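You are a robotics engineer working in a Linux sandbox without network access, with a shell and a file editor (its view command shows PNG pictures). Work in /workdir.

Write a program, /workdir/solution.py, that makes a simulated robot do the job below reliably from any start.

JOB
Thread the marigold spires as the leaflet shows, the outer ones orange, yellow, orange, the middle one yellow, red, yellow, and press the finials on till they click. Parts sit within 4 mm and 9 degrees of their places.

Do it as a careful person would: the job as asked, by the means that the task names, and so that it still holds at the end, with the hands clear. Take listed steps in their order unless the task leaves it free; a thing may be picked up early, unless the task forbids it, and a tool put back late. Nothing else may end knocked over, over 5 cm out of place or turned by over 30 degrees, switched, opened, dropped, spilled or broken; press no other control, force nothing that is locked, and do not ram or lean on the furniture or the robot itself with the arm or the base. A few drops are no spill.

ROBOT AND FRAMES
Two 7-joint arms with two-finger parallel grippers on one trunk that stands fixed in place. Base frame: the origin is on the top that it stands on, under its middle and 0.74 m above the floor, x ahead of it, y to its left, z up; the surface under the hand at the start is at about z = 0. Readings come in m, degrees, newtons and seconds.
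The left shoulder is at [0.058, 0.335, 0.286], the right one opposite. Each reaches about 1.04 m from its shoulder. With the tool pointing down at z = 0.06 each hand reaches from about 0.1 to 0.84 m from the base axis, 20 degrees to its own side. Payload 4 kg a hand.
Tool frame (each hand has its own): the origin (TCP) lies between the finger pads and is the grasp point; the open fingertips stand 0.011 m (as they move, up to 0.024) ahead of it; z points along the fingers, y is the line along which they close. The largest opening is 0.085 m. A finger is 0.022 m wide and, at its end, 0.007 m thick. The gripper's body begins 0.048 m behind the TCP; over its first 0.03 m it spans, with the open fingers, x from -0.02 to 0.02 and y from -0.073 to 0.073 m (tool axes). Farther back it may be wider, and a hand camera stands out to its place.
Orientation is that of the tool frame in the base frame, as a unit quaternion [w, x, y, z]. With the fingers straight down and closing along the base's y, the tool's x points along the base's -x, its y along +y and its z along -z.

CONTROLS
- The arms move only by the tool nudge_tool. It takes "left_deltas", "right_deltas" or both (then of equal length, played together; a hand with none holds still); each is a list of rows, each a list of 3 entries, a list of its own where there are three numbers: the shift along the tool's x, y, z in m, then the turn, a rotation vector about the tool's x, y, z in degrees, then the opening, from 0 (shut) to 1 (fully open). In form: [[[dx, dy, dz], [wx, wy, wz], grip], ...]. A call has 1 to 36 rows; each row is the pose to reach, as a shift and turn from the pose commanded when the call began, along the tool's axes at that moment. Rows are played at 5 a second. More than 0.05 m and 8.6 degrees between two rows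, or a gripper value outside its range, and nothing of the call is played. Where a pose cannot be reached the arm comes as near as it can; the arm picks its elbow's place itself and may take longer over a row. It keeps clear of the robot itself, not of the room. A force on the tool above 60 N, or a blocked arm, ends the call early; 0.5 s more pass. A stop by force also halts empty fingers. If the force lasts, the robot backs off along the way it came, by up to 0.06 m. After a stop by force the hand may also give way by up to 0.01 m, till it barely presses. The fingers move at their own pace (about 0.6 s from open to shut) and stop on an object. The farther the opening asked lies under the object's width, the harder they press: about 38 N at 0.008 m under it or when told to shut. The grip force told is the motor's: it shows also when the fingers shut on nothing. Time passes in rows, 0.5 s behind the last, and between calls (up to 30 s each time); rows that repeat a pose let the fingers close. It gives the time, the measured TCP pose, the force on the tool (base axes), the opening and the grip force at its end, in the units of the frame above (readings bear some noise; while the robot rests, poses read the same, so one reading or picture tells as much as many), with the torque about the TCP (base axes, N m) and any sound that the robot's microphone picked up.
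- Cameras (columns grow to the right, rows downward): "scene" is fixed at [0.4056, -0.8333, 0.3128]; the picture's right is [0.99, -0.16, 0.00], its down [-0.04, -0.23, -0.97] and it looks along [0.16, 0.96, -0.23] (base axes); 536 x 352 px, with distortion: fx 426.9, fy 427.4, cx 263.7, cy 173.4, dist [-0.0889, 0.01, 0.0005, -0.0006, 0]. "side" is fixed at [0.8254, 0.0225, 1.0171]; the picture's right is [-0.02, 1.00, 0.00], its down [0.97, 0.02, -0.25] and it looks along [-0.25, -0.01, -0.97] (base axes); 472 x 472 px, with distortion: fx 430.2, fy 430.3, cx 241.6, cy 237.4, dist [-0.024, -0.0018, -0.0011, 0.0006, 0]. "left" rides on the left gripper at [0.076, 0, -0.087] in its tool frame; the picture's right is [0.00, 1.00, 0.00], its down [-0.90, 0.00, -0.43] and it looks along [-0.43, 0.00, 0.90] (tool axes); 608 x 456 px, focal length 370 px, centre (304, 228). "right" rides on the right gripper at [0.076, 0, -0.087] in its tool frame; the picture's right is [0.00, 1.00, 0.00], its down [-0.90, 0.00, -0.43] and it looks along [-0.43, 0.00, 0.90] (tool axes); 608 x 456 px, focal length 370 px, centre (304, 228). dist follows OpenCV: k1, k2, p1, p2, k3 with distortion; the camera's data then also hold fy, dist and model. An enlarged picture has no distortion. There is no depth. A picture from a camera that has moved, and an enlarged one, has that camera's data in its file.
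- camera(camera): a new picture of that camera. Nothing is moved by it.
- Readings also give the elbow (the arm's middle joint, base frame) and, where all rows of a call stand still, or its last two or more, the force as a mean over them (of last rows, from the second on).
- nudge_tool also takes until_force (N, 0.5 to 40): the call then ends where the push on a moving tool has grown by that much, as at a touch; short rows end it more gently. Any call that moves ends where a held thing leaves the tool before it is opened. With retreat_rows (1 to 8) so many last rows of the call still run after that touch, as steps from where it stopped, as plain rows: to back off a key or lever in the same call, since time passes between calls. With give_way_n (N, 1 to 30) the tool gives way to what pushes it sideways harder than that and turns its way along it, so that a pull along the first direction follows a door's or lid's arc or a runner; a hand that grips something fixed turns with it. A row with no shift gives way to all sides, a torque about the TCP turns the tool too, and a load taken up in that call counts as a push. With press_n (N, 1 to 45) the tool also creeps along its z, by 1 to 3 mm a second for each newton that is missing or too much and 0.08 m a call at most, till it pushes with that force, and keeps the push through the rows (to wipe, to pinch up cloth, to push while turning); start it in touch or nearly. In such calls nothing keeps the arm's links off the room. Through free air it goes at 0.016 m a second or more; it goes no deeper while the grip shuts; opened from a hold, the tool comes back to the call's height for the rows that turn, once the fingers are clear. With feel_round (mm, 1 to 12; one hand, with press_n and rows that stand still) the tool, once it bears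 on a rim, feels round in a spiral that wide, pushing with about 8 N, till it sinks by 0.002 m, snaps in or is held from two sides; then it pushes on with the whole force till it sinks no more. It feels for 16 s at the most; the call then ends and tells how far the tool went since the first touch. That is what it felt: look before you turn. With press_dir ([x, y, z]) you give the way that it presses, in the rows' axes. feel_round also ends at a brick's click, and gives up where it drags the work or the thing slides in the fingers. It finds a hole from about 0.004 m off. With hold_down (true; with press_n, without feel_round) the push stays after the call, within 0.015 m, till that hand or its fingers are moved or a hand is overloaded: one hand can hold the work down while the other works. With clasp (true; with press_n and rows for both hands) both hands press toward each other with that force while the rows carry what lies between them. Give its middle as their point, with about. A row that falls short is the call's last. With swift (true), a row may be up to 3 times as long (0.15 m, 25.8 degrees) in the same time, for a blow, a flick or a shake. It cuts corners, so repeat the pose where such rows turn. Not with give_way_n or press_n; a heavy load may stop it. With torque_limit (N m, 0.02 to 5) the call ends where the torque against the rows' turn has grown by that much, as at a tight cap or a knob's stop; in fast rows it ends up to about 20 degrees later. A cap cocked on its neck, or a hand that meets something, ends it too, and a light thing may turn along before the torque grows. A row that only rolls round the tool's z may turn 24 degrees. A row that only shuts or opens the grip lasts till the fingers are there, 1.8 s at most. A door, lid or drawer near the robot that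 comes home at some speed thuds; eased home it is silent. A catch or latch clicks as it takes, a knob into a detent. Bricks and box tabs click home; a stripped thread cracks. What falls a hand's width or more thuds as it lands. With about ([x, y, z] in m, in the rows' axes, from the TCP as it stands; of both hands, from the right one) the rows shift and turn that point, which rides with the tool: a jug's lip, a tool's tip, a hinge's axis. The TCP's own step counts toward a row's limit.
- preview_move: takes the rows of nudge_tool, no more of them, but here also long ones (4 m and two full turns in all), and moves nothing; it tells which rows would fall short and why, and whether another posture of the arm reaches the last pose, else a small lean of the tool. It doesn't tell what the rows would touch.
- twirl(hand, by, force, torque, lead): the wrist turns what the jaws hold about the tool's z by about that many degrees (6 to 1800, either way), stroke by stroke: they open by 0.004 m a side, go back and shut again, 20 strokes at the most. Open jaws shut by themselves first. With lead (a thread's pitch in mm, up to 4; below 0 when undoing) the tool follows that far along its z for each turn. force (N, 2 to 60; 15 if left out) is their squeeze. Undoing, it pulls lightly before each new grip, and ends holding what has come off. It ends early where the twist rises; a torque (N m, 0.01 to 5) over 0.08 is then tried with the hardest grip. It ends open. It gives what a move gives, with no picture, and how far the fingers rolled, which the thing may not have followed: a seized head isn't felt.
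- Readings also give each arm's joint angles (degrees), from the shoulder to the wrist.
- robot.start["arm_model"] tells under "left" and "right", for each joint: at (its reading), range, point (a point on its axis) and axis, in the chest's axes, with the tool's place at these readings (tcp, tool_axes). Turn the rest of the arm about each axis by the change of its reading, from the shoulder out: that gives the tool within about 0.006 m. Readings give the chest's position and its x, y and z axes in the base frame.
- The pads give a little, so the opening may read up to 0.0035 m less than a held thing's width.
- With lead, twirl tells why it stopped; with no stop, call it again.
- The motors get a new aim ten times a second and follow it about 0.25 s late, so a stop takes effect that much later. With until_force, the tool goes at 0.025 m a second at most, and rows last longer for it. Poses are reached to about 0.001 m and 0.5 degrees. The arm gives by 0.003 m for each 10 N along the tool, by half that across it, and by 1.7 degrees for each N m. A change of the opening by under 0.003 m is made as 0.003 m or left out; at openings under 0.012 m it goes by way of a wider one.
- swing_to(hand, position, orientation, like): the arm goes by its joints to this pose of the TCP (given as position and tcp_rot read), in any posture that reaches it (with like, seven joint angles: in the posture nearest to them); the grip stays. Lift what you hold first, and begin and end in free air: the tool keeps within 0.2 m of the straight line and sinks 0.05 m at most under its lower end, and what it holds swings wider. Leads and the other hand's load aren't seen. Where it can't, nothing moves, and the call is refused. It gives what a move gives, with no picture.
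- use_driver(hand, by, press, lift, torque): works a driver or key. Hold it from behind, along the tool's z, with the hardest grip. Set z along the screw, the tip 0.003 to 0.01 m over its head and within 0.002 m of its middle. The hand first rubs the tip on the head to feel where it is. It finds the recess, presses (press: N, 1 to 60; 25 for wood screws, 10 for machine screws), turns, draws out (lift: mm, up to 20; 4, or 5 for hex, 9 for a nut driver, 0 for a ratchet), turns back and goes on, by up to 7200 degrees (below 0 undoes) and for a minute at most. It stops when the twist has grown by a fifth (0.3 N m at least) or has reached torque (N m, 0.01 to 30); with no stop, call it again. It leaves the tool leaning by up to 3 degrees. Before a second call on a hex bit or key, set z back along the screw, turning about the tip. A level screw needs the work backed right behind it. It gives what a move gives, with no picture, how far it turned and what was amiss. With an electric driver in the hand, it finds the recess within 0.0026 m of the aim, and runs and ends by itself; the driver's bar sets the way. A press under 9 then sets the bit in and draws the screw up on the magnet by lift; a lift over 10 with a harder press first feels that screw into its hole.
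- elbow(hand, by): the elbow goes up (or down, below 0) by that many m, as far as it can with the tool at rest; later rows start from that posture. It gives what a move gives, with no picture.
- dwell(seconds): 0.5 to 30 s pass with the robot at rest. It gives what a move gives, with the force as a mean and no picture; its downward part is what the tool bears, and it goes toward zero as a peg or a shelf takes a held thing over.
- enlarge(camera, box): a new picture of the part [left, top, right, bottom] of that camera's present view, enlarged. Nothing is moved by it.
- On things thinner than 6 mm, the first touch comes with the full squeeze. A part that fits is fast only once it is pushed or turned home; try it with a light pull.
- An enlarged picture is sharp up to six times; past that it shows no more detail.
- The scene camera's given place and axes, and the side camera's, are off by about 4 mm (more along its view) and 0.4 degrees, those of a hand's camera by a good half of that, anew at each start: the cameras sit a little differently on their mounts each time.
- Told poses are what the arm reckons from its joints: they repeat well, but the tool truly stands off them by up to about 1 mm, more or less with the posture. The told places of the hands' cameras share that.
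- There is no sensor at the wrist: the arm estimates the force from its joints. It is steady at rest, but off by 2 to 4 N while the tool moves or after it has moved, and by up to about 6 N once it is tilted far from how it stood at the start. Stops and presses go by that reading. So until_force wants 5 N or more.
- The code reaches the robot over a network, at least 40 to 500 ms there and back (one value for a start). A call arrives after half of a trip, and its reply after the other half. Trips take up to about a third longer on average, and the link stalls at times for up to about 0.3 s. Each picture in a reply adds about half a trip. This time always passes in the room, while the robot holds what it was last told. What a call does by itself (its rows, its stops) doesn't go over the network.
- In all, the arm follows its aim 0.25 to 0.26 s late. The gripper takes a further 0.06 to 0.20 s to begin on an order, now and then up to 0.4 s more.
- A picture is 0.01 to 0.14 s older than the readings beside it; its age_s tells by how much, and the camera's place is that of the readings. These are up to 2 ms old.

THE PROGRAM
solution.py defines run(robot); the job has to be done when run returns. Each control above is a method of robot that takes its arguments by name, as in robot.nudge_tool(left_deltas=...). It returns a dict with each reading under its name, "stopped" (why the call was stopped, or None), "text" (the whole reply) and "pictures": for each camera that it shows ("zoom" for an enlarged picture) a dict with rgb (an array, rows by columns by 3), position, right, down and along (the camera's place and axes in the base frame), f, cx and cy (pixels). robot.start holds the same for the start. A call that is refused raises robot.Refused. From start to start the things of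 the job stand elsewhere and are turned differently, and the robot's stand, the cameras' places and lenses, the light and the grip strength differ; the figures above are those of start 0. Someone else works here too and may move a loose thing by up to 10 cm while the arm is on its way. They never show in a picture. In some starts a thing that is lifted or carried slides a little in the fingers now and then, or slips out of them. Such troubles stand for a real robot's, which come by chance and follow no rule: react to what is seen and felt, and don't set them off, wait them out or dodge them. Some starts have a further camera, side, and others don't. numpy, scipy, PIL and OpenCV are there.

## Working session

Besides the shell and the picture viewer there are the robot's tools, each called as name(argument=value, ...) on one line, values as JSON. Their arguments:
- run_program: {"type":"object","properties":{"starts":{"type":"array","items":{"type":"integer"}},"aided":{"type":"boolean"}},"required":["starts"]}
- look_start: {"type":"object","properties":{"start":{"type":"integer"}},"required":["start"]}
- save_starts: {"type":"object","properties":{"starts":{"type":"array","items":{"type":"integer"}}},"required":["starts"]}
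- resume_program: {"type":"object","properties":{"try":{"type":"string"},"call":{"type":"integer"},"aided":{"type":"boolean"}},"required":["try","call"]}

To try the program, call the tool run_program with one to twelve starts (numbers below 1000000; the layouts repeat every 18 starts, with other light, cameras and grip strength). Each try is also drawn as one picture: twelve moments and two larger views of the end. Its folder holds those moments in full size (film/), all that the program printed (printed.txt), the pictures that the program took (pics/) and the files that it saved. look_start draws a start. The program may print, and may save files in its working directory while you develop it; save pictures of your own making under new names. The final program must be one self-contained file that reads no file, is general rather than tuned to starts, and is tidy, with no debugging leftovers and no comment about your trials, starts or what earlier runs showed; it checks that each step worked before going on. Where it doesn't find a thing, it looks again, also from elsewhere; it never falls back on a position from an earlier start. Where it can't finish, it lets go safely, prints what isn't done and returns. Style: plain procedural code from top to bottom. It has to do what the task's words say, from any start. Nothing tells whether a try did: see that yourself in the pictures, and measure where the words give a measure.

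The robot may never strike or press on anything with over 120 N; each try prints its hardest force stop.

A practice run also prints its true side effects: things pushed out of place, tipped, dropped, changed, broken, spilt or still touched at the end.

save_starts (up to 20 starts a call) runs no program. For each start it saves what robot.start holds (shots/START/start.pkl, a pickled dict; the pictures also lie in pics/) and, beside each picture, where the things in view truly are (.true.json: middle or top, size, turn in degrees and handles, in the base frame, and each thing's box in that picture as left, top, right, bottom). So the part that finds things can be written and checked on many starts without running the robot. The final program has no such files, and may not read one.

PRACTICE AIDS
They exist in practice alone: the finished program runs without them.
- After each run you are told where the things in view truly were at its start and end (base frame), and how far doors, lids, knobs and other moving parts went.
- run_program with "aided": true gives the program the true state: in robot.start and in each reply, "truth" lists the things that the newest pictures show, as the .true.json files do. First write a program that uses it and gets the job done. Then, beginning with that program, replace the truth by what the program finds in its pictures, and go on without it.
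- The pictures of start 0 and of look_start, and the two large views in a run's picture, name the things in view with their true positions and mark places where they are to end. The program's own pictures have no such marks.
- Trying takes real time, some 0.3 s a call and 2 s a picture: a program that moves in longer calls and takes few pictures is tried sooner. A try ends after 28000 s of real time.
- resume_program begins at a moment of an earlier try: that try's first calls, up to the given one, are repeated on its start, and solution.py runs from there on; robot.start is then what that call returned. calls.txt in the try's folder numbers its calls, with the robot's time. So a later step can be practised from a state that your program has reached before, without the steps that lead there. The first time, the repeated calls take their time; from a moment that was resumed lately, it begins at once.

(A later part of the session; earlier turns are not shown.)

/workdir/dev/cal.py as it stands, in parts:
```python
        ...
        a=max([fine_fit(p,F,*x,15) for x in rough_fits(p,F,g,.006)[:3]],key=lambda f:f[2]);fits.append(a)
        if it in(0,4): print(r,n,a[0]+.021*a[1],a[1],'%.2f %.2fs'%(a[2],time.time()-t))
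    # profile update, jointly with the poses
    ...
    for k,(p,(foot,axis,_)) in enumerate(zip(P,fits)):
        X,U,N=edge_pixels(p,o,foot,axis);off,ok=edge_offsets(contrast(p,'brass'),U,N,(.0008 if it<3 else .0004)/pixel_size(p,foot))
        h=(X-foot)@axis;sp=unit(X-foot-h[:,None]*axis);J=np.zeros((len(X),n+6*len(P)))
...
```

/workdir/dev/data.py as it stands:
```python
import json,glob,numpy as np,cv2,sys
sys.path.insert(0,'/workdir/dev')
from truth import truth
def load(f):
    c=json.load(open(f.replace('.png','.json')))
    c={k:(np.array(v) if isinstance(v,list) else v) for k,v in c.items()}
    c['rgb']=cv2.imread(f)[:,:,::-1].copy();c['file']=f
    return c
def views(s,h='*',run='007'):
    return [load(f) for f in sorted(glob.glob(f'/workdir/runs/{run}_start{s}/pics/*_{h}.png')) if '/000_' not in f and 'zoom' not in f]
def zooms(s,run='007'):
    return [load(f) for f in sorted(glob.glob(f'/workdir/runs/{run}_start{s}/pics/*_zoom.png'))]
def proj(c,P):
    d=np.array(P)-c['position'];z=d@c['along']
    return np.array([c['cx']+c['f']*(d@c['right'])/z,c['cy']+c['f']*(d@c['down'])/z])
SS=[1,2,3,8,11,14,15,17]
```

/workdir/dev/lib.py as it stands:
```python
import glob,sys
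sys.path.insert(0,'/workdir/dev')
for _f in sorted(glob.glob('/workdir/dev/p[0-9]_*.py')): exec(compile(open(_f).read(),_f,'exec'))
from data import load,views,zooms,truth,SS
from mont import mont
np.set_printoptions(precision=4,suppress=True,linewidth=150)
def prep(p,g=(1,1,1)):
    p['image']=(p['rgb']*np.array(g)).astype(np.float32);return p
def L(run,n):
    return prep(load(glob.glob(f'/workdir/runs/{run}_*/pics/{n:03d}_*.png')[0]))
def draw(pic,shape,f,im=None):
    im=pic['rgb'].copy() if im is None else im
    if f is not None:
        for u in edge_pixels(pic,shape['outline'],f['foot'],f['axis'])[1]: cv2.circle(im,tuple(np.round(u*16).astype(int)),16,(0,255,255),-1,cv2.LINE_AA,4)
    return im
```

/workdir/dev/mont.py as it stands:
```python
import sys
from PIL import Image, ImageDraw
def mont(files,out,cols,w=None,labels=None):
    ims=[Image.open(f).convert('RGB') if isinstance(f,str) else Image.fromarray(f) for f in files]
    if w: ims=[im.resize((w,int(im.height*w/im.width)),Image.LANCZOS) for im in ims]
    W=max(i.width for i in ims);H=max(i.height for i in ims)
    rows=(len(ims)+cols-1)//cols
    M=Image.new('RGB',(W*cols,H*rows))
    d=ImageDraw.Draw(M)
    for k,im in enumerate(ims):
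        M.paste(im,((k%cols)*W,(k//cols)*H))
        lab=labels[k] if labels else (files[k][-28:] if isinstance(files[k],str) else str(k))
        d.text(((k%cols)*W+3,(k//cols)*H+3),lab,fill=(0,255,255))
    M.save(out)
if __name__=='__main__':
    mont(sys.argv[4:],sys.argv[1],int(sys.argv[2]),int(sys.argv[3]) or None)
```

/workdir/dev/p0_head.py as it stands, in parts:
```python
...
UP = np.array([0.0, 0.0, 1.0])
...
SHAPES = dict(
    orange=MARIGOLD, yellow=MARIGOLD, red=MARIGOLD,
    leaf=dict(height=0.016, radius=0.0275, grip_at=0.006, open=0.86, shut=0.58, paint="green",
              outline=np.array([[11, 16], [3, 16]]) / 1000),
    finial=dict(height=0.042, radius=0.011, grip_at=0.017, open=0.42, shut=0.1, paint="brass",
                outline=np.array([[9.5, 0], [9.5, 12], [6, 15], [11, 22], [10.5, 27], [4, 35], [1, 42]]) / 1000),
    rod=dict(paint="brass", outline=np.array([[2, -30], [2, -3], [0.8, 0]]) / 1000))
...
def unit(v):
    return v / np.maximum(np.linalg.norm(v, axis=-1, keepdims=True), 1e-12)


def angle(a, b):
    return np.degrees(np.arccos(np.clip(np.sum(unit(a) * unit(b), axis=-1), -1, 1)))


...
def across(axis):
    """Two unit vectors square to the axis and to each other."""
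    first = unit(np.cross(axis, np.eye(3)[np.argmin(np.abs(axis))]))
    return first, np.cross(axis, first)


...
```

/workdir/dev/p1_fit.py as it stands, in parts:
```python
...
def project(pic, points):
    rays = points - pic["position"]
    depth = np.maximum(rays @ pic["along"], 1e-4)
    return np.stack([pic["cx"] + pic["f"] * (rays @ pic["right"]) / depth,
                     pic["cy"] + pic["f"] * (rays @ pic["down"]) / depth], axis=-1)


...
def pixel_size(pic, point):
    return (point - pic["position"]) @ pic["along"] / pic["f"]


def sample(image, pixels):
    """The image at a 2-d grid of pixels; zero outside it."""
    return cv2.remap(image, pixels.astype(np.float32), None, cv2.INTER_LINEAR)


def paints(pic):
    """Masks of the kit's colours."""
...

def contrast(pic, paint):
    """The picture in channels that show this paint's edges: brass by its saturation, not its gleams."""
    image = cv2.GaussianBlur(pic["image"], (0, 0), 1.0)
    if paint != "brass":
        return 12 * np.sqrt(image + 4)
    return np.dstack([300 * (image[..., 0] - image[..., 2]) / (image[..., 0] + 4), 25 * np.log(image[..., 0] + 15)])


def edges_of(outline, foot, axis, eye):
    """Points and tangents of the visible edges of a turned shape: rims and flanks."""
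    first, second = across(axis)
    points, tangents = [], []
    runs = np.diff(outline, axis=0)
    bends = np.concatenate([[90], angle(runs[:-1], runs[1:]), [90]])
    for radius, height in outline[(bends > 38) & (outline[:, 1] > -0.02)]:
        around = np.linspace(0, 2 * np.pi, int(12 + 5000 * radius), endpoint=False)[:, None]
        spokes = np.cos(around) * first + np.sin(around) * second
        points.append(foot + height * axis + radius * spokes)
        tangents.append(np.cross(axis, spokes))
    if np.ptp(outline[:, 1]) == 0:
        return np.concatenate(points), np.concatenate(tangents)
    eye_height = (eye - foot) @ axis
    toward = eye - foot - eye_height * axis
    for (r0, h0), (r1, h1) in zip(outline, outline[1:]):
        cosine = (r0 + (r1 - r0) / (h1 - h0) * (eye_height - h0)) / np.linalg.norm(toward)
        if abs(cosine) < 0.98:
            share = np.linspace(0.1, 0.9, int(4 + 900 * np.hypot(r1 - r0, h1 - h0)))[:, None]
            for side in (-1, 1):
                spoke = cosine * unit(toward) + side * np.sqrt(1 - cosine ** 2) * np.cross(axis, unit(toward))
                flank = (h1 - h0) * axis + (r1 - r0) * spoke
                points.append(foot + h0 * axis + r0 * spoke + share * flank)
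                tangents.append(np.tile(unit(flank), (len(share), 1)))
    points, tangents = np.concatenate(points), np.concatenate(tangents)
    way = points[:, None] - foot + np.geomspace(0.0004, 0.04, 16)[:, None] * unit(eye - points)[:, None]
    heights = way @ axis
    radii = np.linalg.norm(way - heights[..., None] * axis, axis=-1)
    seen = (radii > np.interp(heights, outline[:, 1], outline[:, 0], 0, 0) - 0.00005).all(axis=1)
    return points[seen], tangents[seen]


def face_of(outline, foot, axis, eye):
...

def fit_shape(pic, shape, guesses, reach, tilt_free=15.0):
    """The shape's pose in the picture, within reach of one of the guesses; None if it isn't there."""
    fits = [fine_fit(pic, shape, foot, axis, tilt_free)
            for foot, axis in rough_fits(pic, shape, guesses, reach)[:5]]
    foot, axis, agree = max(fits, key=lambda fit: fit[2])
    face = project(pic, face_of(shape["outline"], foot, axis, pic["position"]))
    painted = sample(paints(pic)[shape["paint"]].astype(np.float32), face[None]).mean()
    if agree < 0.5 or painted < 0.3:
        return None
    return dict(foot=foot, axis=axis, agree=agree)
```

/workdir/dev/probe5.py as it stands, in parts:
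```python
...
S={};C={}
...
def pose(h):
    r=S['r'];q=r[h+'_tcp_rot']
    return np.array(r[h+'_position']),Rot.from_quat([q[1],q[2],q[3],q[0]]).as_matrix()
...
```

View /workdir/dev/m1.png

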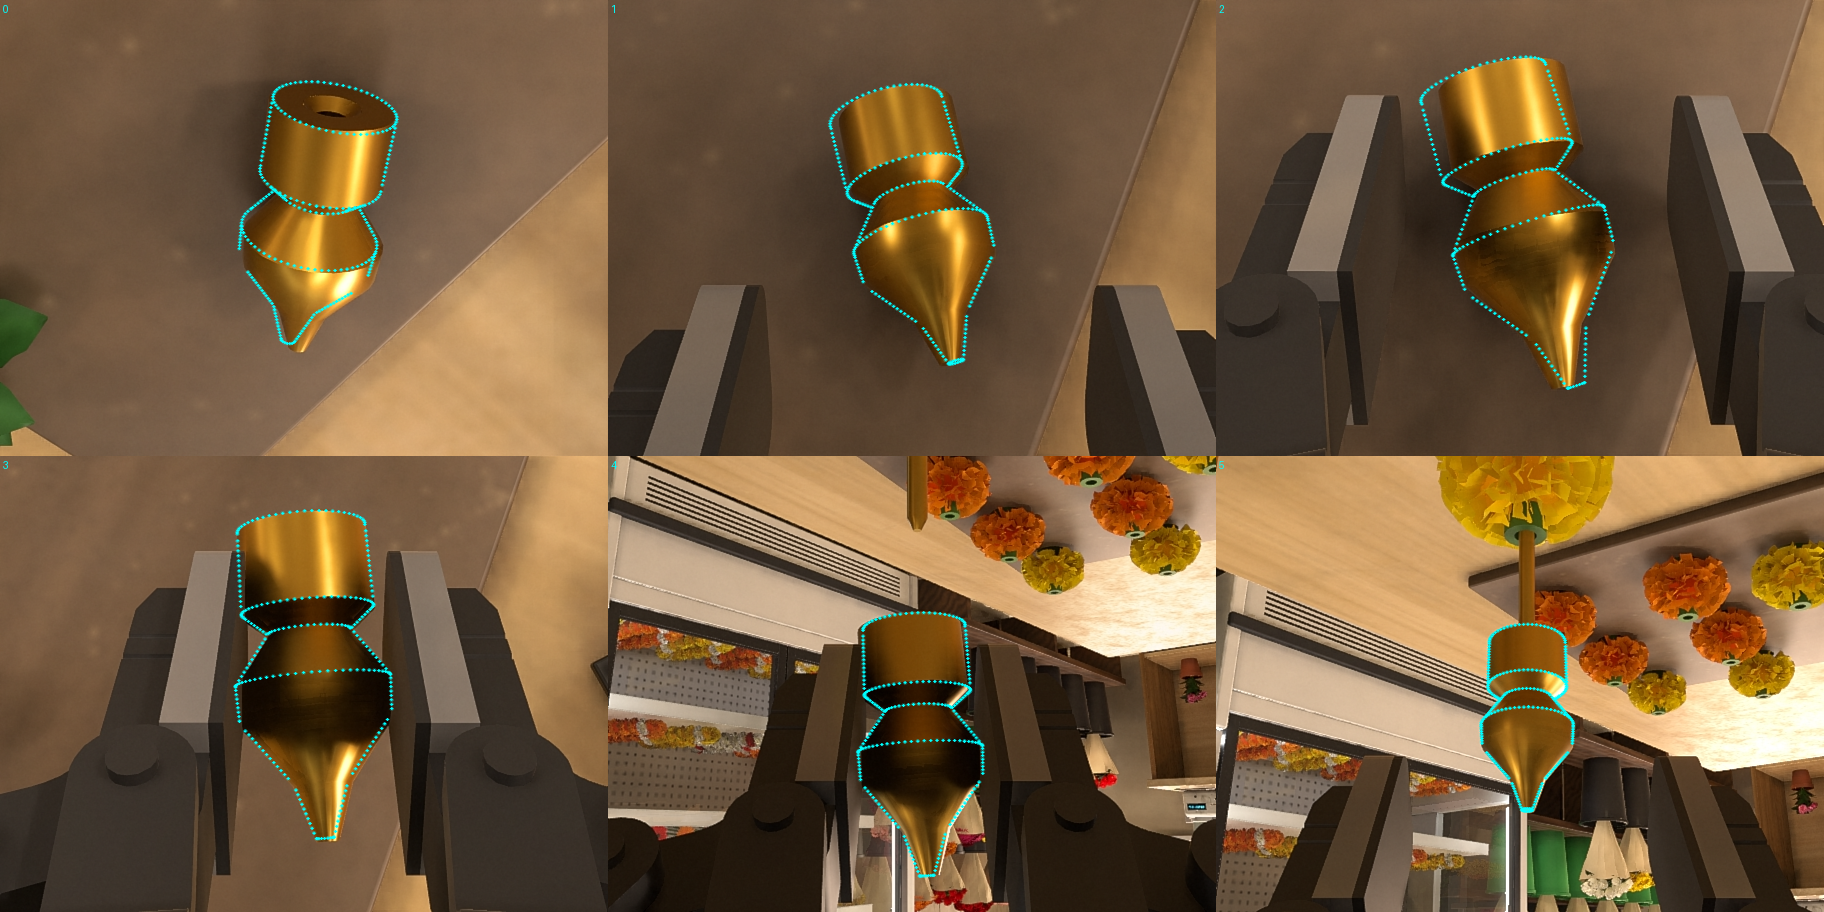

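```bash
cd /workdir/dev; python3 - <<'E'
s=open('p1_fit.py').read()
i=s.index('def contrast(');
new='''def contrast(pic, paint):
    """Two channels: how much each pixel has of the paint (gleams and shade aside), and its brightness."""
    red, green, blue = cv2.split(cv2.GaussianBlur(pic["image"], (0, 0), 0.9))
    if paint == "brass":
        tint = 300 * (red - blue) / (red + 4)
    else:
        tint = 300 * np.clip((green - red) / (green + red + 8), -0.15, 0.1)
    return np.dstack([tint, 60 * np.log(red + green + 20)])


def edges_of(outline, foot, axis, eye):
    """The visible edges of a turned shape, rims and flanks: points, tangents and outward directions."""
    first, second = across(axis)
    edges = []
    runs = unit(np.diff(outline, axis=0))
    runs = np.concatenate([[[1, 0]], runs, [[-1, 0]]])
    for (radius, height), before, after in zip(outline, runs, runs[1:]):
        if height > -0.02 and angle(before, after) > 25:
            around = np.linspace(0, 2 * np.pi, int(12 + 4000 * radius), endpoint=False)[:, None]
            spokes = np.cos(around) * first + np.sin(around) * second
            outward = (before + after)[1] * spokes - (before + after)[0] * axis
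            edges.append((foot + height * axis + radius * spokes, np.cross(axis, spokes), unit(outward)))
    eye_height = (eye - foot) @ axis
    toward = eye - foot - eye_height * axis
    for (r0, h0), (r1, h1) in zip(outline, outline[1:]):
        cosine = (r0 + (r1 - r0) / (h1 - h0) * (eye_height - h0)) / np.linalg.norm(toward)
        if abs(cosine) < 0.98:
            share = np.linspace(0.1, 0.9, int(4 + 900 * np.hypot(r1 - r0, h1 - h0)))[:, None]
            for side in (-1, 1):
                spoke = cosine * unit(toward) + side * np.sqrt(1 - cosine ** 2) * np.cross(axis, unit(toward))
                flank = (h1 - h0) * axis + (r1 - r0) * spoke
                edges.append((foot + h0 * axis + r0 * spoke + share * flank,
                              np.tile(unit(flank), (len(share), 1)), np.tile(spoke, (len(share), 1))))
    points, tangents, outward = (np.concatenate(column) for column in zip(*edges))
    reach = np.geomspace(0.0004, 0.04, 14)
    way = points[:, None] - foot + np.concatenate([reach, -reach])[:, None] * unit(eye - points)[:, None]
    heights = way @ axis
    radii = np.linalg.norm(way - heights[..., None] * axis, axis=-1)
    clear = radii > np.interp(heights, outline[:, 1], outline[:, 0], 0, 0) - 0.00005
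    seen = clear[:, :len(reach)].all(axis=1)
    return points[seen], tangents[seen], (outward * clear.all(axis=1)[:, None])[seen]


def rings_of(outline, foot, axis):
    """The edges of a hub's face, outer rim and bore; the rim has its outward directions."""
    first, second = across(axis)
    around = np.linspace(0, 2 * np.pi, 36, endpoint=False)[:, None]
    spokes = np.cos(around) * first + np.sin(around) * second
    points = np.concatenate([foot + height * axis + radius * spokes for radius, height in outline])
    return points, np.tile(np.cross(axis, spokes), (2, 1)), np.concatenate([0 * spokes, 0 * spokes])


def face_of(outline, foot, axis, eye):
    """Points that must show the shape's own colour."""
    if np.ptp(outline[:, 1]) == 0:
        return rings_of(outline, foot, axis)[0].reshape(2, -1, 3).mean(axis=0)
    heights = np.linspace(outline[0, 1], outline[-1, 1], 14)[1:-1, None]
    side = unit(np.cross(axis, eye - foot)) * np.interp(heights, outline[:, 1], outline[:, 0])
    return np.concatenate([foot + heights * axis + share * side for share in (-0.65, 0, 0.65)])


def edge_pixels(pic, outline, foot, axis):
    """Edge points, their pixels and their normals; on the silhouette, which is flagged, these point out."""
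    if np.ptp(outline[:, 1]) == 0:
        points, tangents, outward = rings_of(outline, foot, axis)
    else:
        points, tangents, outward = edges_of(outline, foot, axis, pic["position"])
    pixels = project(pic, points)
    normals = unit(project(pic, points + 1e-4 * tangents) - pixels)[:, ::-1] * [1, -1]
    facing = ((project(pic, points + 1e-4 * outward) - pixels) * normals).sum(axis=1)
    return points, pixels, normals * np.where(facing < 0, -1, 1)[:, None], outward.any(axis=1)


def edge_strength(slopes, outer):
    """From the two channels' slopes along the normals: a silhouette must lose its paint outward."""
    tint, bright = slopes[..., 0], slopes[..., 1]
    return np.where(outer, np.maximum(0.2 * np.abs(bright) - tint, 0), np.hypot(tint, bright))


def rough_fits(pic, shape, guesses, reach):
    """Slides each guessed pose over the picture; gives the poses that match, best first."""
    size = pixel_size(pic, guesses[0][0] + guesses[0][1] * shape["outline"][:, 1].mean())
    stride = max(1.3, 0.0005 / size)
    smooth = cv2.GaussianBlur(contrast(pic, shape["paint"]), (0, 0), 0.9 * stride)
    dx, dy = (cv2.Sobel(smooth, cv2.CV_32F, *order) * stride / 8 for order in ((1, 0), (0, 1)))
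    paint = cv2.GaussianBlur(paints(pic)[shape["paint"]].astype(np.float32), (0, 0), stride)
    steps = np.arange(-reach / size, reach / size + 1, 1.5 * stride)
    shifts = np.stack(np.meshgrid(steps, steps), axis=-1).reshape(-1, 1, 2)
    found = []
    for foot, axis in guesses:
        _, pixels, normals, outer = edge_pixels(pic, shape["outline"], foot, axis)
        pixels, normals, outer = (column[outer | ~outer.any()][::2] for column in (pixels, normals, outer))
        strength = edge_strength(sample(dx, pixels + shifts) * normals[:, :1]
                                 + sample(dy, pixels + shifts) * normals[:, 1:], outer)
        face = project(pic, face_of(shape["outline"], foot, axis, pic["position"]))
        score = (strength / (strength + 8)).mean(axis=1) + 0.3 * sample(paint, face + shifts).mean(axis=1)
        du, dv = shifts[score.argmax(), 0] * size
        found.append((score.max(), foot + du * pic["right"] + dv * pic["down"], axis))
    return [pose[1:] for pose in sorted(found, key=lambda pose: -pose[0])]


def edge_offsets(image, pixels, normals, outer, span):
    """For each edge point: how far off the picture's edge lies, and whether there is one."""
    step = max(0.5, span / 12)
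    offsets = np.arange(-np.ceil(span / step) - 2, np.ceil(span / step) + 3) * step
    strips = sample(image, pixels[:, None] + offsets[:, None] * normals[:, None])
    slope = edge_strength((strips[:, 2:] - strips[:, :-2]) / (2 * step), outer[:, None])
    before, here, after = slope[:, :-2], slope[:, 1:-1], slope[:, 2:]
    peaks = (here >= before) & (here > after) & (here > 1.5)
    merit = peaks * here * np.exp(-(offsets[2:-2] / span) ** 2)
    best = np.arange(len(pixels)), merit.argmax(axis=1)
    bend = np.minimum(before[best] - 2 * here[best] + after[best], -1e-6)
    offset = offsets[2:-2][best[1]] + step * (before[best] - after[best]) / (2 * bend)
    inside = (pixels > span + 3).all(axis=1) & (pixels < np.array(image.shape[1::-1]) - span - 4).all(axis=1)
    return offset, peaks[best] & inside


def fine_fit(pic, shape, foot, axis, tilt_free):
    """Pulls a pose onto the picture's edges. Gives foot, axis and the share of edges that agree."""
    outline = shape["outline"]
    image = contrast(pic, shape["paint"])
    lever = outline[:, 1].mean()
    start, start_axis = foot + lever * axis, axis
    centre = start
    size = pixel_size(pic, centre)
    prior = np.array([1 / 0.01] * 3 + [1 / np.radians(tilt_free)] * 3) * 0.7
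    for share in (1.0, 0.8, 0.6, 0.4, 0.3, 0.2, 0.15, 0.15):
        span = max(share * min(0.0025, 0.25 * outline[:, 0].max() + 0.0005) / size, 2.0 + share)
        points, pixels, normals, outer = edge_pixels(pic, outline, centre - lever * axis, axis)
        offset, found = edge_offsets(image, pixels, normals, outer, span)
        if share > 0.5 and outer.any():
            found &= outer
        moves = [np.eye(3)[i] for i in range(3)] + [np.cross(np.eye(3)[i], points - centre) for i in range(3)]
        gains = np.stack([((project(pic, points + 1e-5 * move) - pixels) * normals).sum(axis=1) / 1e-5
                          for move in moves], axis=1)
        drift = np.concatenate([centre - start, np.cross(start_axis, axis)])
        change = np.zeros(6)
        for width in (1.0, 0.5, 0.3, 0.2):
            weight = found / (1 + ((offset - gains @ change) / (width * span)) ** 2) / max(1, span / 5) ** 2
            change = np.linalg.solve(gains.T @ (gains * weight[:, None]) + np.diag(prior ** 2),
                                     gains.T @ (offset * weight) - prior ** 2 * drift)
        centre, axis = centre + change[:3], Rotation.from_rotvec(change[3:]).apply(axis)
    agree = found & (np.abs(offset - gains @ change) < max(1.0, 0.0002 / size))
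    return centre - lever * axis, axis, agree.mean()


'''
s=s[:i]+new+s[s.index('def fit_shape('):]
open('p1_fit.py','w').write(s)
s=open('cal.py').read()
s=s.replace("X,U,N=edge_pixels","X,U,N,O=edge_pixels").replace("U,N,(.0008","U,N,O,(.0008")
open('cal.py','w').write(s)
s=open('p0_head.py').read()
s=s.replace('''[[9.5, 0], [9.5, 12], [6, 15], [11, 22], [10.5, 27], [4, 35], [1, 42]]''','''[[9.5, 0], [9.5, 12], [6, 15], [11, 22], [10.5, 27], [4, 35], [1, 42]]''')
E
python3 cal.py
```

```text
003 2 [ 0.4521 -0.1556  0.0184] [ 0.9892 -0.1277  0.0719] 0.88 0.23s
005 56 [ 0.4515 -0.1557  0.0167] [ 0.9902 -0.1287  0.055 ] 0.79 0.24s
005 58 [ 0.4517 -0.156   0.0171] [ 0.99   -0.1308  0.0526] 0.81 0.24s
005 62 [ 0.4506 -0.1556  0.1181] [ 0.9698 -0.2405  0.0401] 0.76 0.06s
005 64 [0.4876 0.0489 0.1908] [-0.1184  0.0394  0.9922] 0.61 0.05s
005 91 [0.4887 0.0485 0.1587] [-0.1058 -0.0186  0.9942] 0.66 0.05s
006 96 [0.4875 0.0475 0.1626] [-0.0051  0.0119  0.9999] 0.70 0.06s
006 98 [0.4875 0.048  0.1625] [ 0.0024 -0.0004  1.    ] 0.72 0.06s
006 101 [0.4877 0.0494 0.1621] [0.0001 0.0016 1.    ] 0.74 0.06s
[[9.35, -0.0], [9.38, 12.08], [5.85, 15.03], [10.82, 21.96], [10.37, 26.84], [3.93, 34.87], [1.41, 42.0]]
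[[9.35, -0.0], [9.37, 12.09], [5.85, 15.04], [10.81, 21.97], [10.38, 26.8], [3.91, 34.91], [1.43, 42.0]]
[[9.36, -0.0], [9.37, 12.09], [5.85, 15.03], [10.81, 21.98], [10.39, 26.74], [3.89, 34.96], [1.43, 42.0]]
[[9.36, -0.0], [9.38, 12.1], [5.85, 15.04], [10.81, 21.98], [10.43, 26.69], [3.88, 35.0], [1.43, 42.0]]
003 2 [ 0.4514 -0.1556  0.0195] [ 0.9898 -0.1271  0.0637] 0.92 0.26s
005 56 [ 0.452  -0.1559  0.0185] [ 0.9898 -0.1286  0.061 ] 0.92 0.23s
005 58 [ 0.4519 -0.156   0.0187] [ 0.9898 -0.1294  0.0592] 0.94 0.22s
005 62 [ 0.4507 -0.1556  0.119 ] [ 0.9694 -0.2408  0.0488] 0.82 0.06s
005 64 [0.4871 0.0488 0.1908] [-0.0922  0.0423  0.9948] 0.67 0.05s
005 91 [0.4873 0.0484 0.1591] [-0.1064 -0.0138  0.9942] 0.68 0.05s
006 96 [0.4865 0.0493 0.1631] [-0.0093  0.0181  0.9998] 0.69 0.06s
006 98 [0.4858 0.049  0.163 ] [-0.0005  0.0004  1.    ] 0.71 0.06s
006 101 [0.4859 0.0483 0.1627] [-0.005  -0.0007  1.    ] 0.72 0.06s
[[9.35, -0.0], [9.38, 12.1], [5.85, 15.04], [10.81, 21.99], [10.44, 26.68], [3.89, 34.99], [1.43, 42.0]]
```

View /workdir/dev/m1.png

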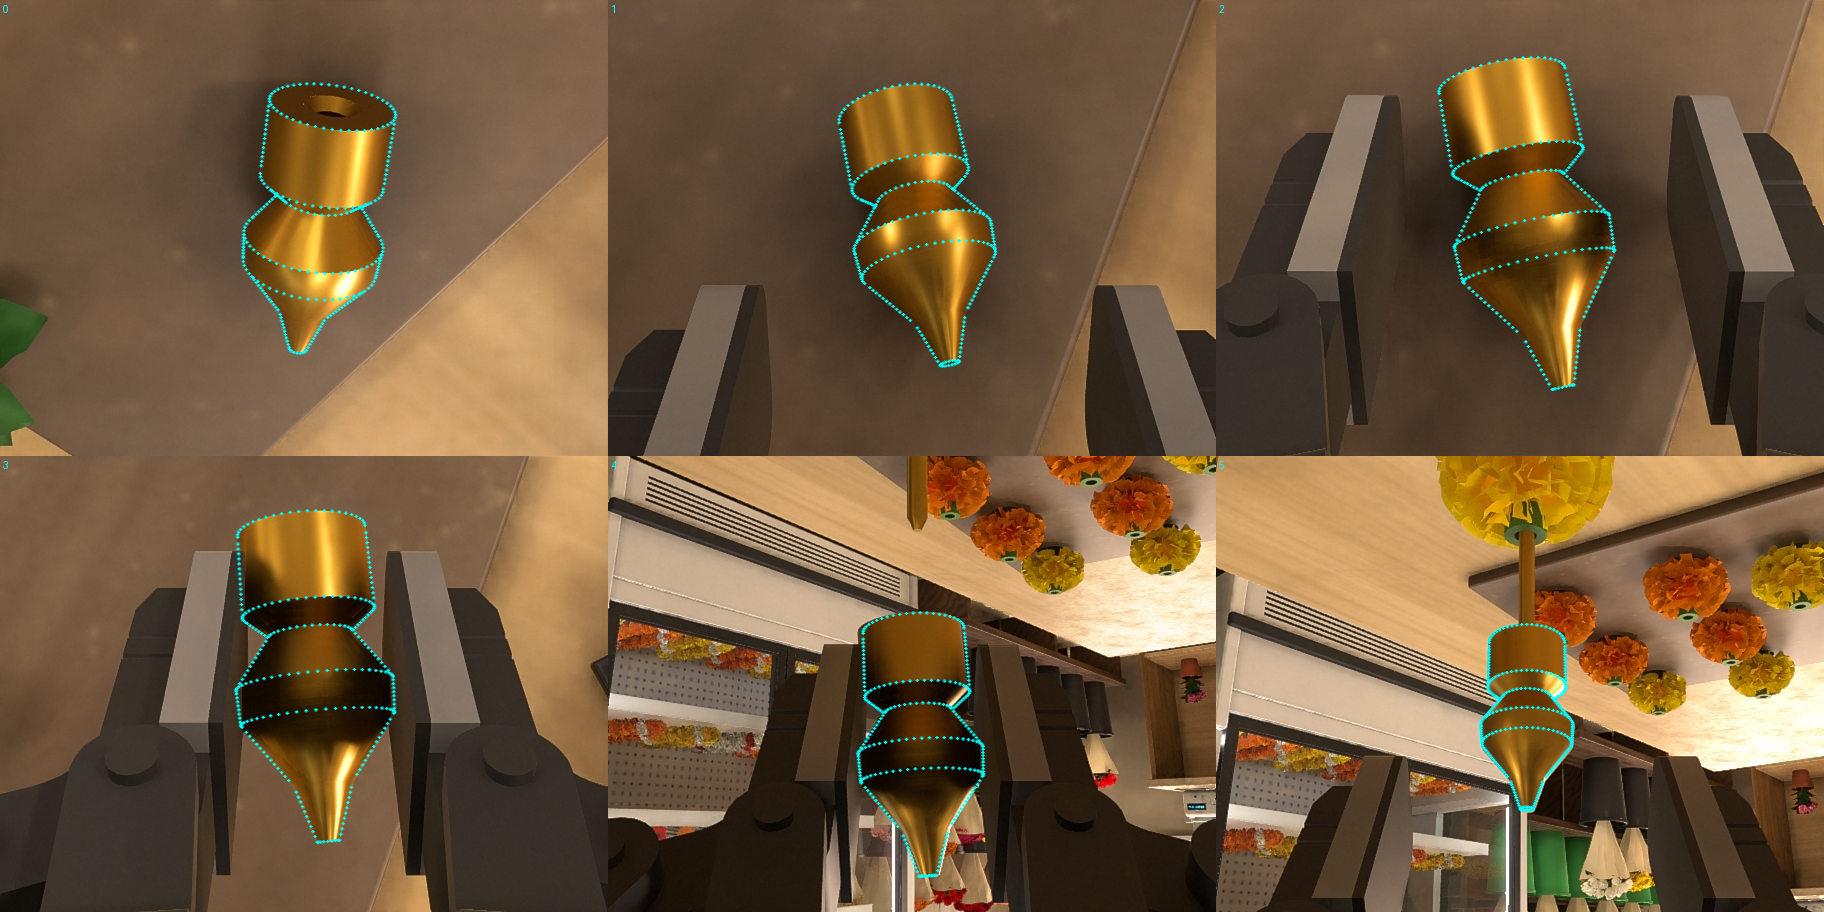

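```bash
cd /workdir/dev; python3 - <<'E'
s=open('p0_head.py').read()
s=s.replace('''[[9.5, 0], [9.5, 12], [6, 15], [11, 22], [10.5, 27], [4, 35], [1, 42]]''','''[[9.4, 0], [9.4, 12.05], [5.9, 15], [10.87, 22], [10.45, 26.75], [3.9, 35],
                                  [1.45, 42]]''')
open('p0_head.py','w').write(s)
E
cat > t2.py <<'E'
from lib import *
import time
R=np.array([.4868,.0482,0]);ims=[]
def T(r,n,k,foot,reach=.01,tf=15):
    p=L(r,n);S=SHAPES[k];t=time.time()
    g=rough_fits(p,S,[(np.array(foot,float),UP)],reach)[0]
    f=fine_fit(p,S,*g,tf)
    X,U,N,O=edge_pixels(p,S['outline'],f[0],f[1]);off,ok=edge_offsets(contrast(p,S['paint']),U,N,O,.0004/pixel_size(p,f[0]))
    ex=''
    if k!='rod':
        sg=np.sign(((U-U.mean(0))*N).sum(1));d=off*sg*pixel_size(p,X.mean(0))*1e3
        ex='dr %.2f %.2f'%(np.median(d[:36]),np.median(d[36:]))
    print(r,n,k,f[0],f[1],'%.2f %.2fs'%(f[2],time.time()-t),ex,'d %.3f'%np.linalg.norm(f[0]-p['position']))
    ims.append(draw(p,S,dict(foot=f[0],axis=f[1])))
T('003',4,'leaf',[.478,-.229,.008]);T('005',5,'leaf',R+[0,0,.197]);T('003',14,'red',[.626,.224,.008]);T('005',32,'red',R+[0,0,.194]);T('005',44,'red',R+[0,0,.194]);T('005',52,'red',R+[0,0,.076])
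for r,n in(('003',7),('003',8),('003',10),('005',6),('005',33),('005',64)): T(r,n,'rod',R+[0,0,.15],tf=.5)
mont(ims,'/workdir/dev/m1.png',4,456)
E
python3 t2.py
```

```text
003 4 leaf [ 0.4778 -0.2287  0.0081] [-0.0066 -0.0009  1.    ] 0.78 0.04s dr 0.01 -0.16 d 0.177
005 5 leaf [0.4867 0.0487 0.198 ] [ 0.0003 -0.0154  0.9999] 1.00 0.04s dr 0.01 -0.09 d 0.134
003 14 red [0.6274 0.2225 0.0079] [0.0256 0.0384 0.9989] 0.76 0.03s dr 0.05 -0.10 d 0.187
005 32 red [0.4886 0.0481 0.1961] [ 0.0085 -0.0055  0.9999] 0.97 0.04s dr 0.02 -0.02 d 0.136
005 44 red [0.4888 0.0483 0.1965] [0.0075 0.0156 0.9999] 0.97 0.04s dr 0.01 -0.03 d 0.136
005 52 red [0.4947 0.0494 0.0698] [-0.1016 -0.0534  0.9934] 0.60 0.03s dr 0.08 -0.11 d 0.253
003 7 rod [0.4882 0.0482 0.1475] [-0.002  0.001  1.   ] 1.00 0.04s  d 0.169
003 8 rod [0.4778 0.0478 0.1457] [-0.0001  0.0015  1.    ] 0.08 0.04s  d 0.166
003 10 rod [0.4895 0.0483 0.1498] [-0.0013 -0.0003  1.    ] 0.66 0.05s  d 0.143
005 6 rod [0.4895 0.0483 0.1449] [-0.0032  0.0002  1.    ] 1.00 0.04s  d 0.182
005 33 rod [0.4903 0.0478 0.1459] [-0.0034  0.0027  1.    ] 0.99 0.04s  d 0.181
005 64 rod [0.5102 0.0515 0.1408] [-0.0007 -0.0013  1.    ] 0.67 0.04s  d 0.167
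```

View /workdir/dev/m1.png

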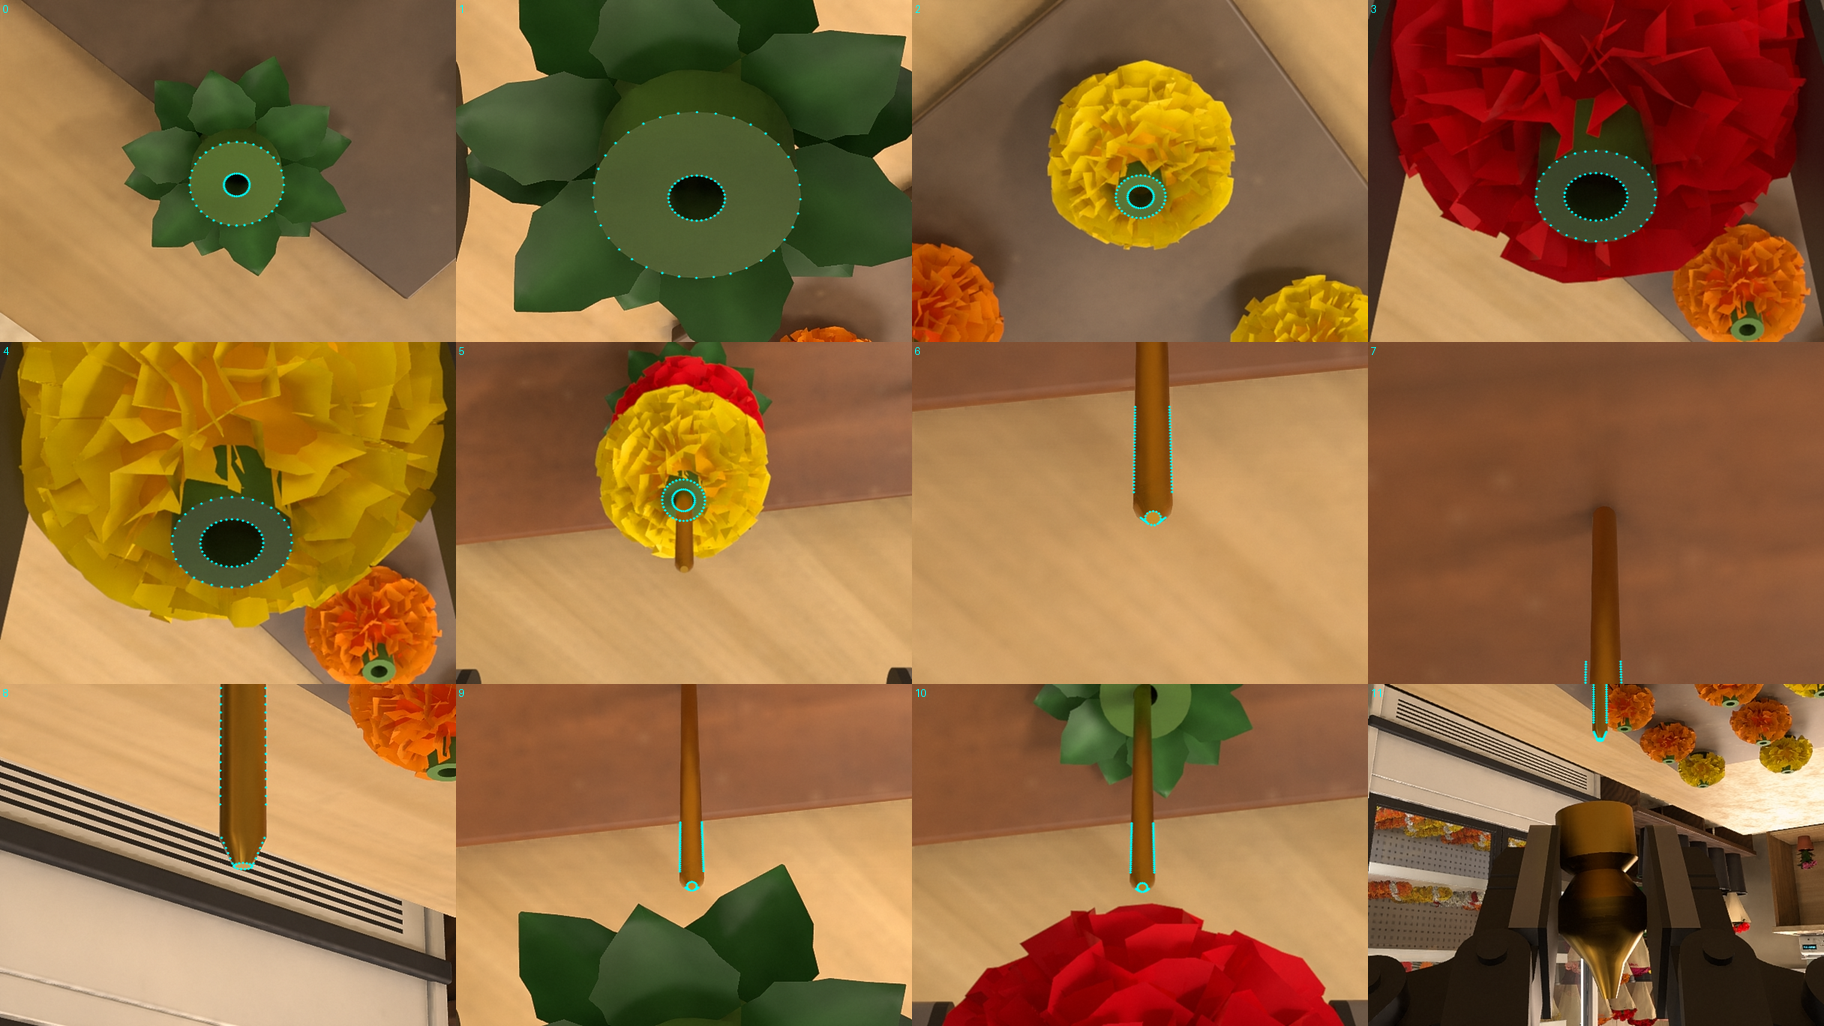

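```bash
cd /workdir; cut -c1-175 runs/006_start0/printed.txt | head -42; python3 dev/mont.py dev/m1.png 6 304 $(ls runs/007_start{14,17}/pics/*_{left,right}.png | grep -v /000_)
```

```text
go r [ 0.478 -0.229  0.031] err [ 0.1  0.  -0.2] [ 0.   0.1 -0.2] F [-0.9, 0.2, 1.8] op 0.0724 0.1  
go r [ 0.478 -0.229  0.031] err [-0.1  0.3 -0.1] [ 0.   0.1 -0.1] F [-0.8, 0.4, 1.7] op 0.0547 18.4  
go r [0.4868 0.0482 0.22  ] err [-0.1  0.  -0.1] [ 0.  -0.2 -0.1] F [0.4, -1.2, 0.6] op 0.0544 18.3  
go r [0.4868 0.0482 0.18  ] err [0.2 0.4 0.1] [ 0.  -0.2 -0.1] F [0.3, -0.5, 0.1] op 0.0544 18.0  
go r [0.4868 0.0482 0.108 ] err [ 0.   0.3 -0.3] [ 0.  -0.2 -0.1] F [-0.5, 1.3, 1.8] op 0.0544 18.6  
go r [0.4868 0.0482 0.22  ] err [-0.4  0.   0.8] [ 0.1 -0.2 -0.1] F [-0.8, 0.5, 0.2] op 0.0689 0.1  
go r [ 0.4  -0.25  0.25] err [-0.2 -0.2  0.1] [ 0.3 -0.2 -0.1] F [-0.7, 0.5, 0.1] op 0.0689 0.1  
go l [0.626 0.224 0.08 ] err [-0.1 -0.6  0.7] [ 0.  -0.1  0. ] F [-0.4, 0.1, -0.8] op 0.0644 0.1  
[0.626 0.224 0.   ]
go l [0.626 0.224 0.034] err [-0.5  0.1  0.1] [ 0.  -0.1  0. ] F [-0.3, -1.5, -2.9] op 0.0644 0.0  
go l [0.626 0.224 0.034] err [0.2 0.1 0. ] [0. 0. 0.] F [-1.0, -0.2, -3.0] op 0.0435 22.4  
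go l [0.4868 0.0482 0.22  ] err [0.3 0.  0.1] [ 0.1 -0.1  0. ] F [1.5, -1.1, -1.2] op 0.0435 22.3  
go l [0.4868 0.0482 0.18  ] err [-0.1  0.3  0.2] [ 0.  -0.1  0. ] F [-0.5, -1.6, -2.4] op 0.0435 21.7  
go l [0.4868 0.0482 0.108 ] err [ 0.  -0.4 -0.1] [-0.1  0.   0. ] F [-1.0, -1.6, -1.5] op 0.0435 22.2  
go l [0.4868 0.0482 0.22  ] err [0.  0.6 0.7] [-0.1 -0.1  0. ] F [-1.2, -0.6, -1.8] op 0.0597 0.0  
go l [0.752 0.323 0.08 ] err [-0.5  0.6 -0.3] [0. 0. 0.] F [0.1, 0.6, -2.0] op 0.0636 0.1  
[0.752 0.323 0.   ]
go l [0.752 0.323 0.034] err [ 0.  -0.3  0.4] [ 0.  -0.1  0. ] F [0.2, -0.5, -2.4] op 0.0636 0.0  
go l [0.752 0.323 0.034] err [-0.3 -0.4  0.2] [0. 0. 0.] F [0.4, -0.5, -3.3] op 0.0423 18.3  
go l [0.4868 0.0482 0.22  ] err [-0.1  0.2  0.2] [ 0.  -0.1  0. ] F [-0.4, -1.1, -1.7] op 0.0417 15.3  
go l [0.4868 0.0482 0.18  ] err [-0.2 -0.3  0.3] [0. 0. 0.] F [-0.8, -0.8, -3.1] op 0.0417 15.4  
go l [0.4868 0.0482 0.108 ] err [ 0.3  0.  -0.2] [0. 0. 0.] F [-1.5, -0.2, -1.6] op 0.0417 15.8  
go l [0.4868 0.0482 0.22  ] err [0.  0.4 1. ] [-0.1  0.   0. ] F [-0.3, -1.1, -2.7] op 0.0597 0.0  
go l [0.689 0.273 0.08 ] err [0.2 0.1 0.4] [0. 0. 0.] F [-0.3, -0.2, -3.4] op 0.0636 0.1  
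[0.689 0.273 0.   ]
go l [0.689 0.273 0.034] err [ 0.   0.1 -0.3] [0. 0. 0.] F [-0.6, -0.5, -1.8] op 0.0636 0.1  
go l [0.689 0.273 0.034] err [-0.2  0.2 -0.1] [0. 0. 0.] F [-0.7, -0.5, -2.1] op 0.0449 25.5  
go l [0.4868 0.0482 0.22  ] err [-0.3  0.5  0.1] [ 0.1 -0.1  0.1] F [-1.4, -1.4, -2.5] op 0.0449 25.4  
go l [0.4868 0.0482 0.18  ] err [ 0.1 -0.3  0.1] [0.  0.1 0. ] F [0.5, -1.7, -1.6] op 0.0449 25.8  
go l [0.4868 0.0482 0.135 ] err [ 0.2 -0.1 -0.1] [0. 0. 0.] F [-0.7, 0.1, -2.5] op 0.0449 26.0  
go l [0.4868 0.0482 0.22  ] err [ 0.3 -0.1  0.6] [-0.1  0.   0. ] F [-0.3, -1.6, -1.2] op 0.0597 0.1  
go l [0.45 0.35 0.35] err [-0.5  0.2  0.1] [-0.1 -0.1  0. ] F [-0.2, -2.0, -2.1] op 0.0683 0.1  
[[-0.6916548   0.20791169 -0.6916548 ]
 [ 0.14701577  0.9781476   0.14701577]
 [ 0.70710678  0.         -0.70710678]] [ 0.45687143 -0.15703545  0.03403661]
go r [ 0.4915 -0.1644  0.0694] err [-0.2  0.3  0.7] [-0.2 -0.1  0.1] F [-1.8, -1.0, 0.9] op 0.0388 0.0  
go r [ 0.4569 -0.157   0.034 ] err [ 0.2 -0.1  0.6] [-0.2  0.1  0.2] F [-0.6, -1.1, 1.2] op 0.0388 0.1  
go r [ 0.4569 -0.157   0.034 ] err [ 0.4 -0.1  0.8] [-0.2  0.1  0.2] F [-0.6, -1.5, 1.6] op 0.0207 38.2  
go r [ 0.4569 -0.157   0.134 ] err [0.  0.6 0.4] [-0.1  0.   0. ] F [-1.1, -0.5, -1.6] op 0.0207 38.2  
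go r [0.4696 0.0461 0.1951] err [ 0.2 -0.2  0.7] [0.1 0.  0.2] F [1.8, 0.2, -1.5] op 0.0207 37.5  
go r [0.4696 0.0461 0.1791] err [-0.4  0.4  0.9] [0.  0.  0.3] F [2.6, 0.2, -0.5] op 0.0207 38.1  
go r [0.4696 0.0461 0.1551] err [ 0.   0.6 11.4] [0.1 0.  0.2] F [2.0, 1.2, 1.1] op 0.0207 37.5 stopped in row 10 (right hand): the force on the tool changed by as mu 
```

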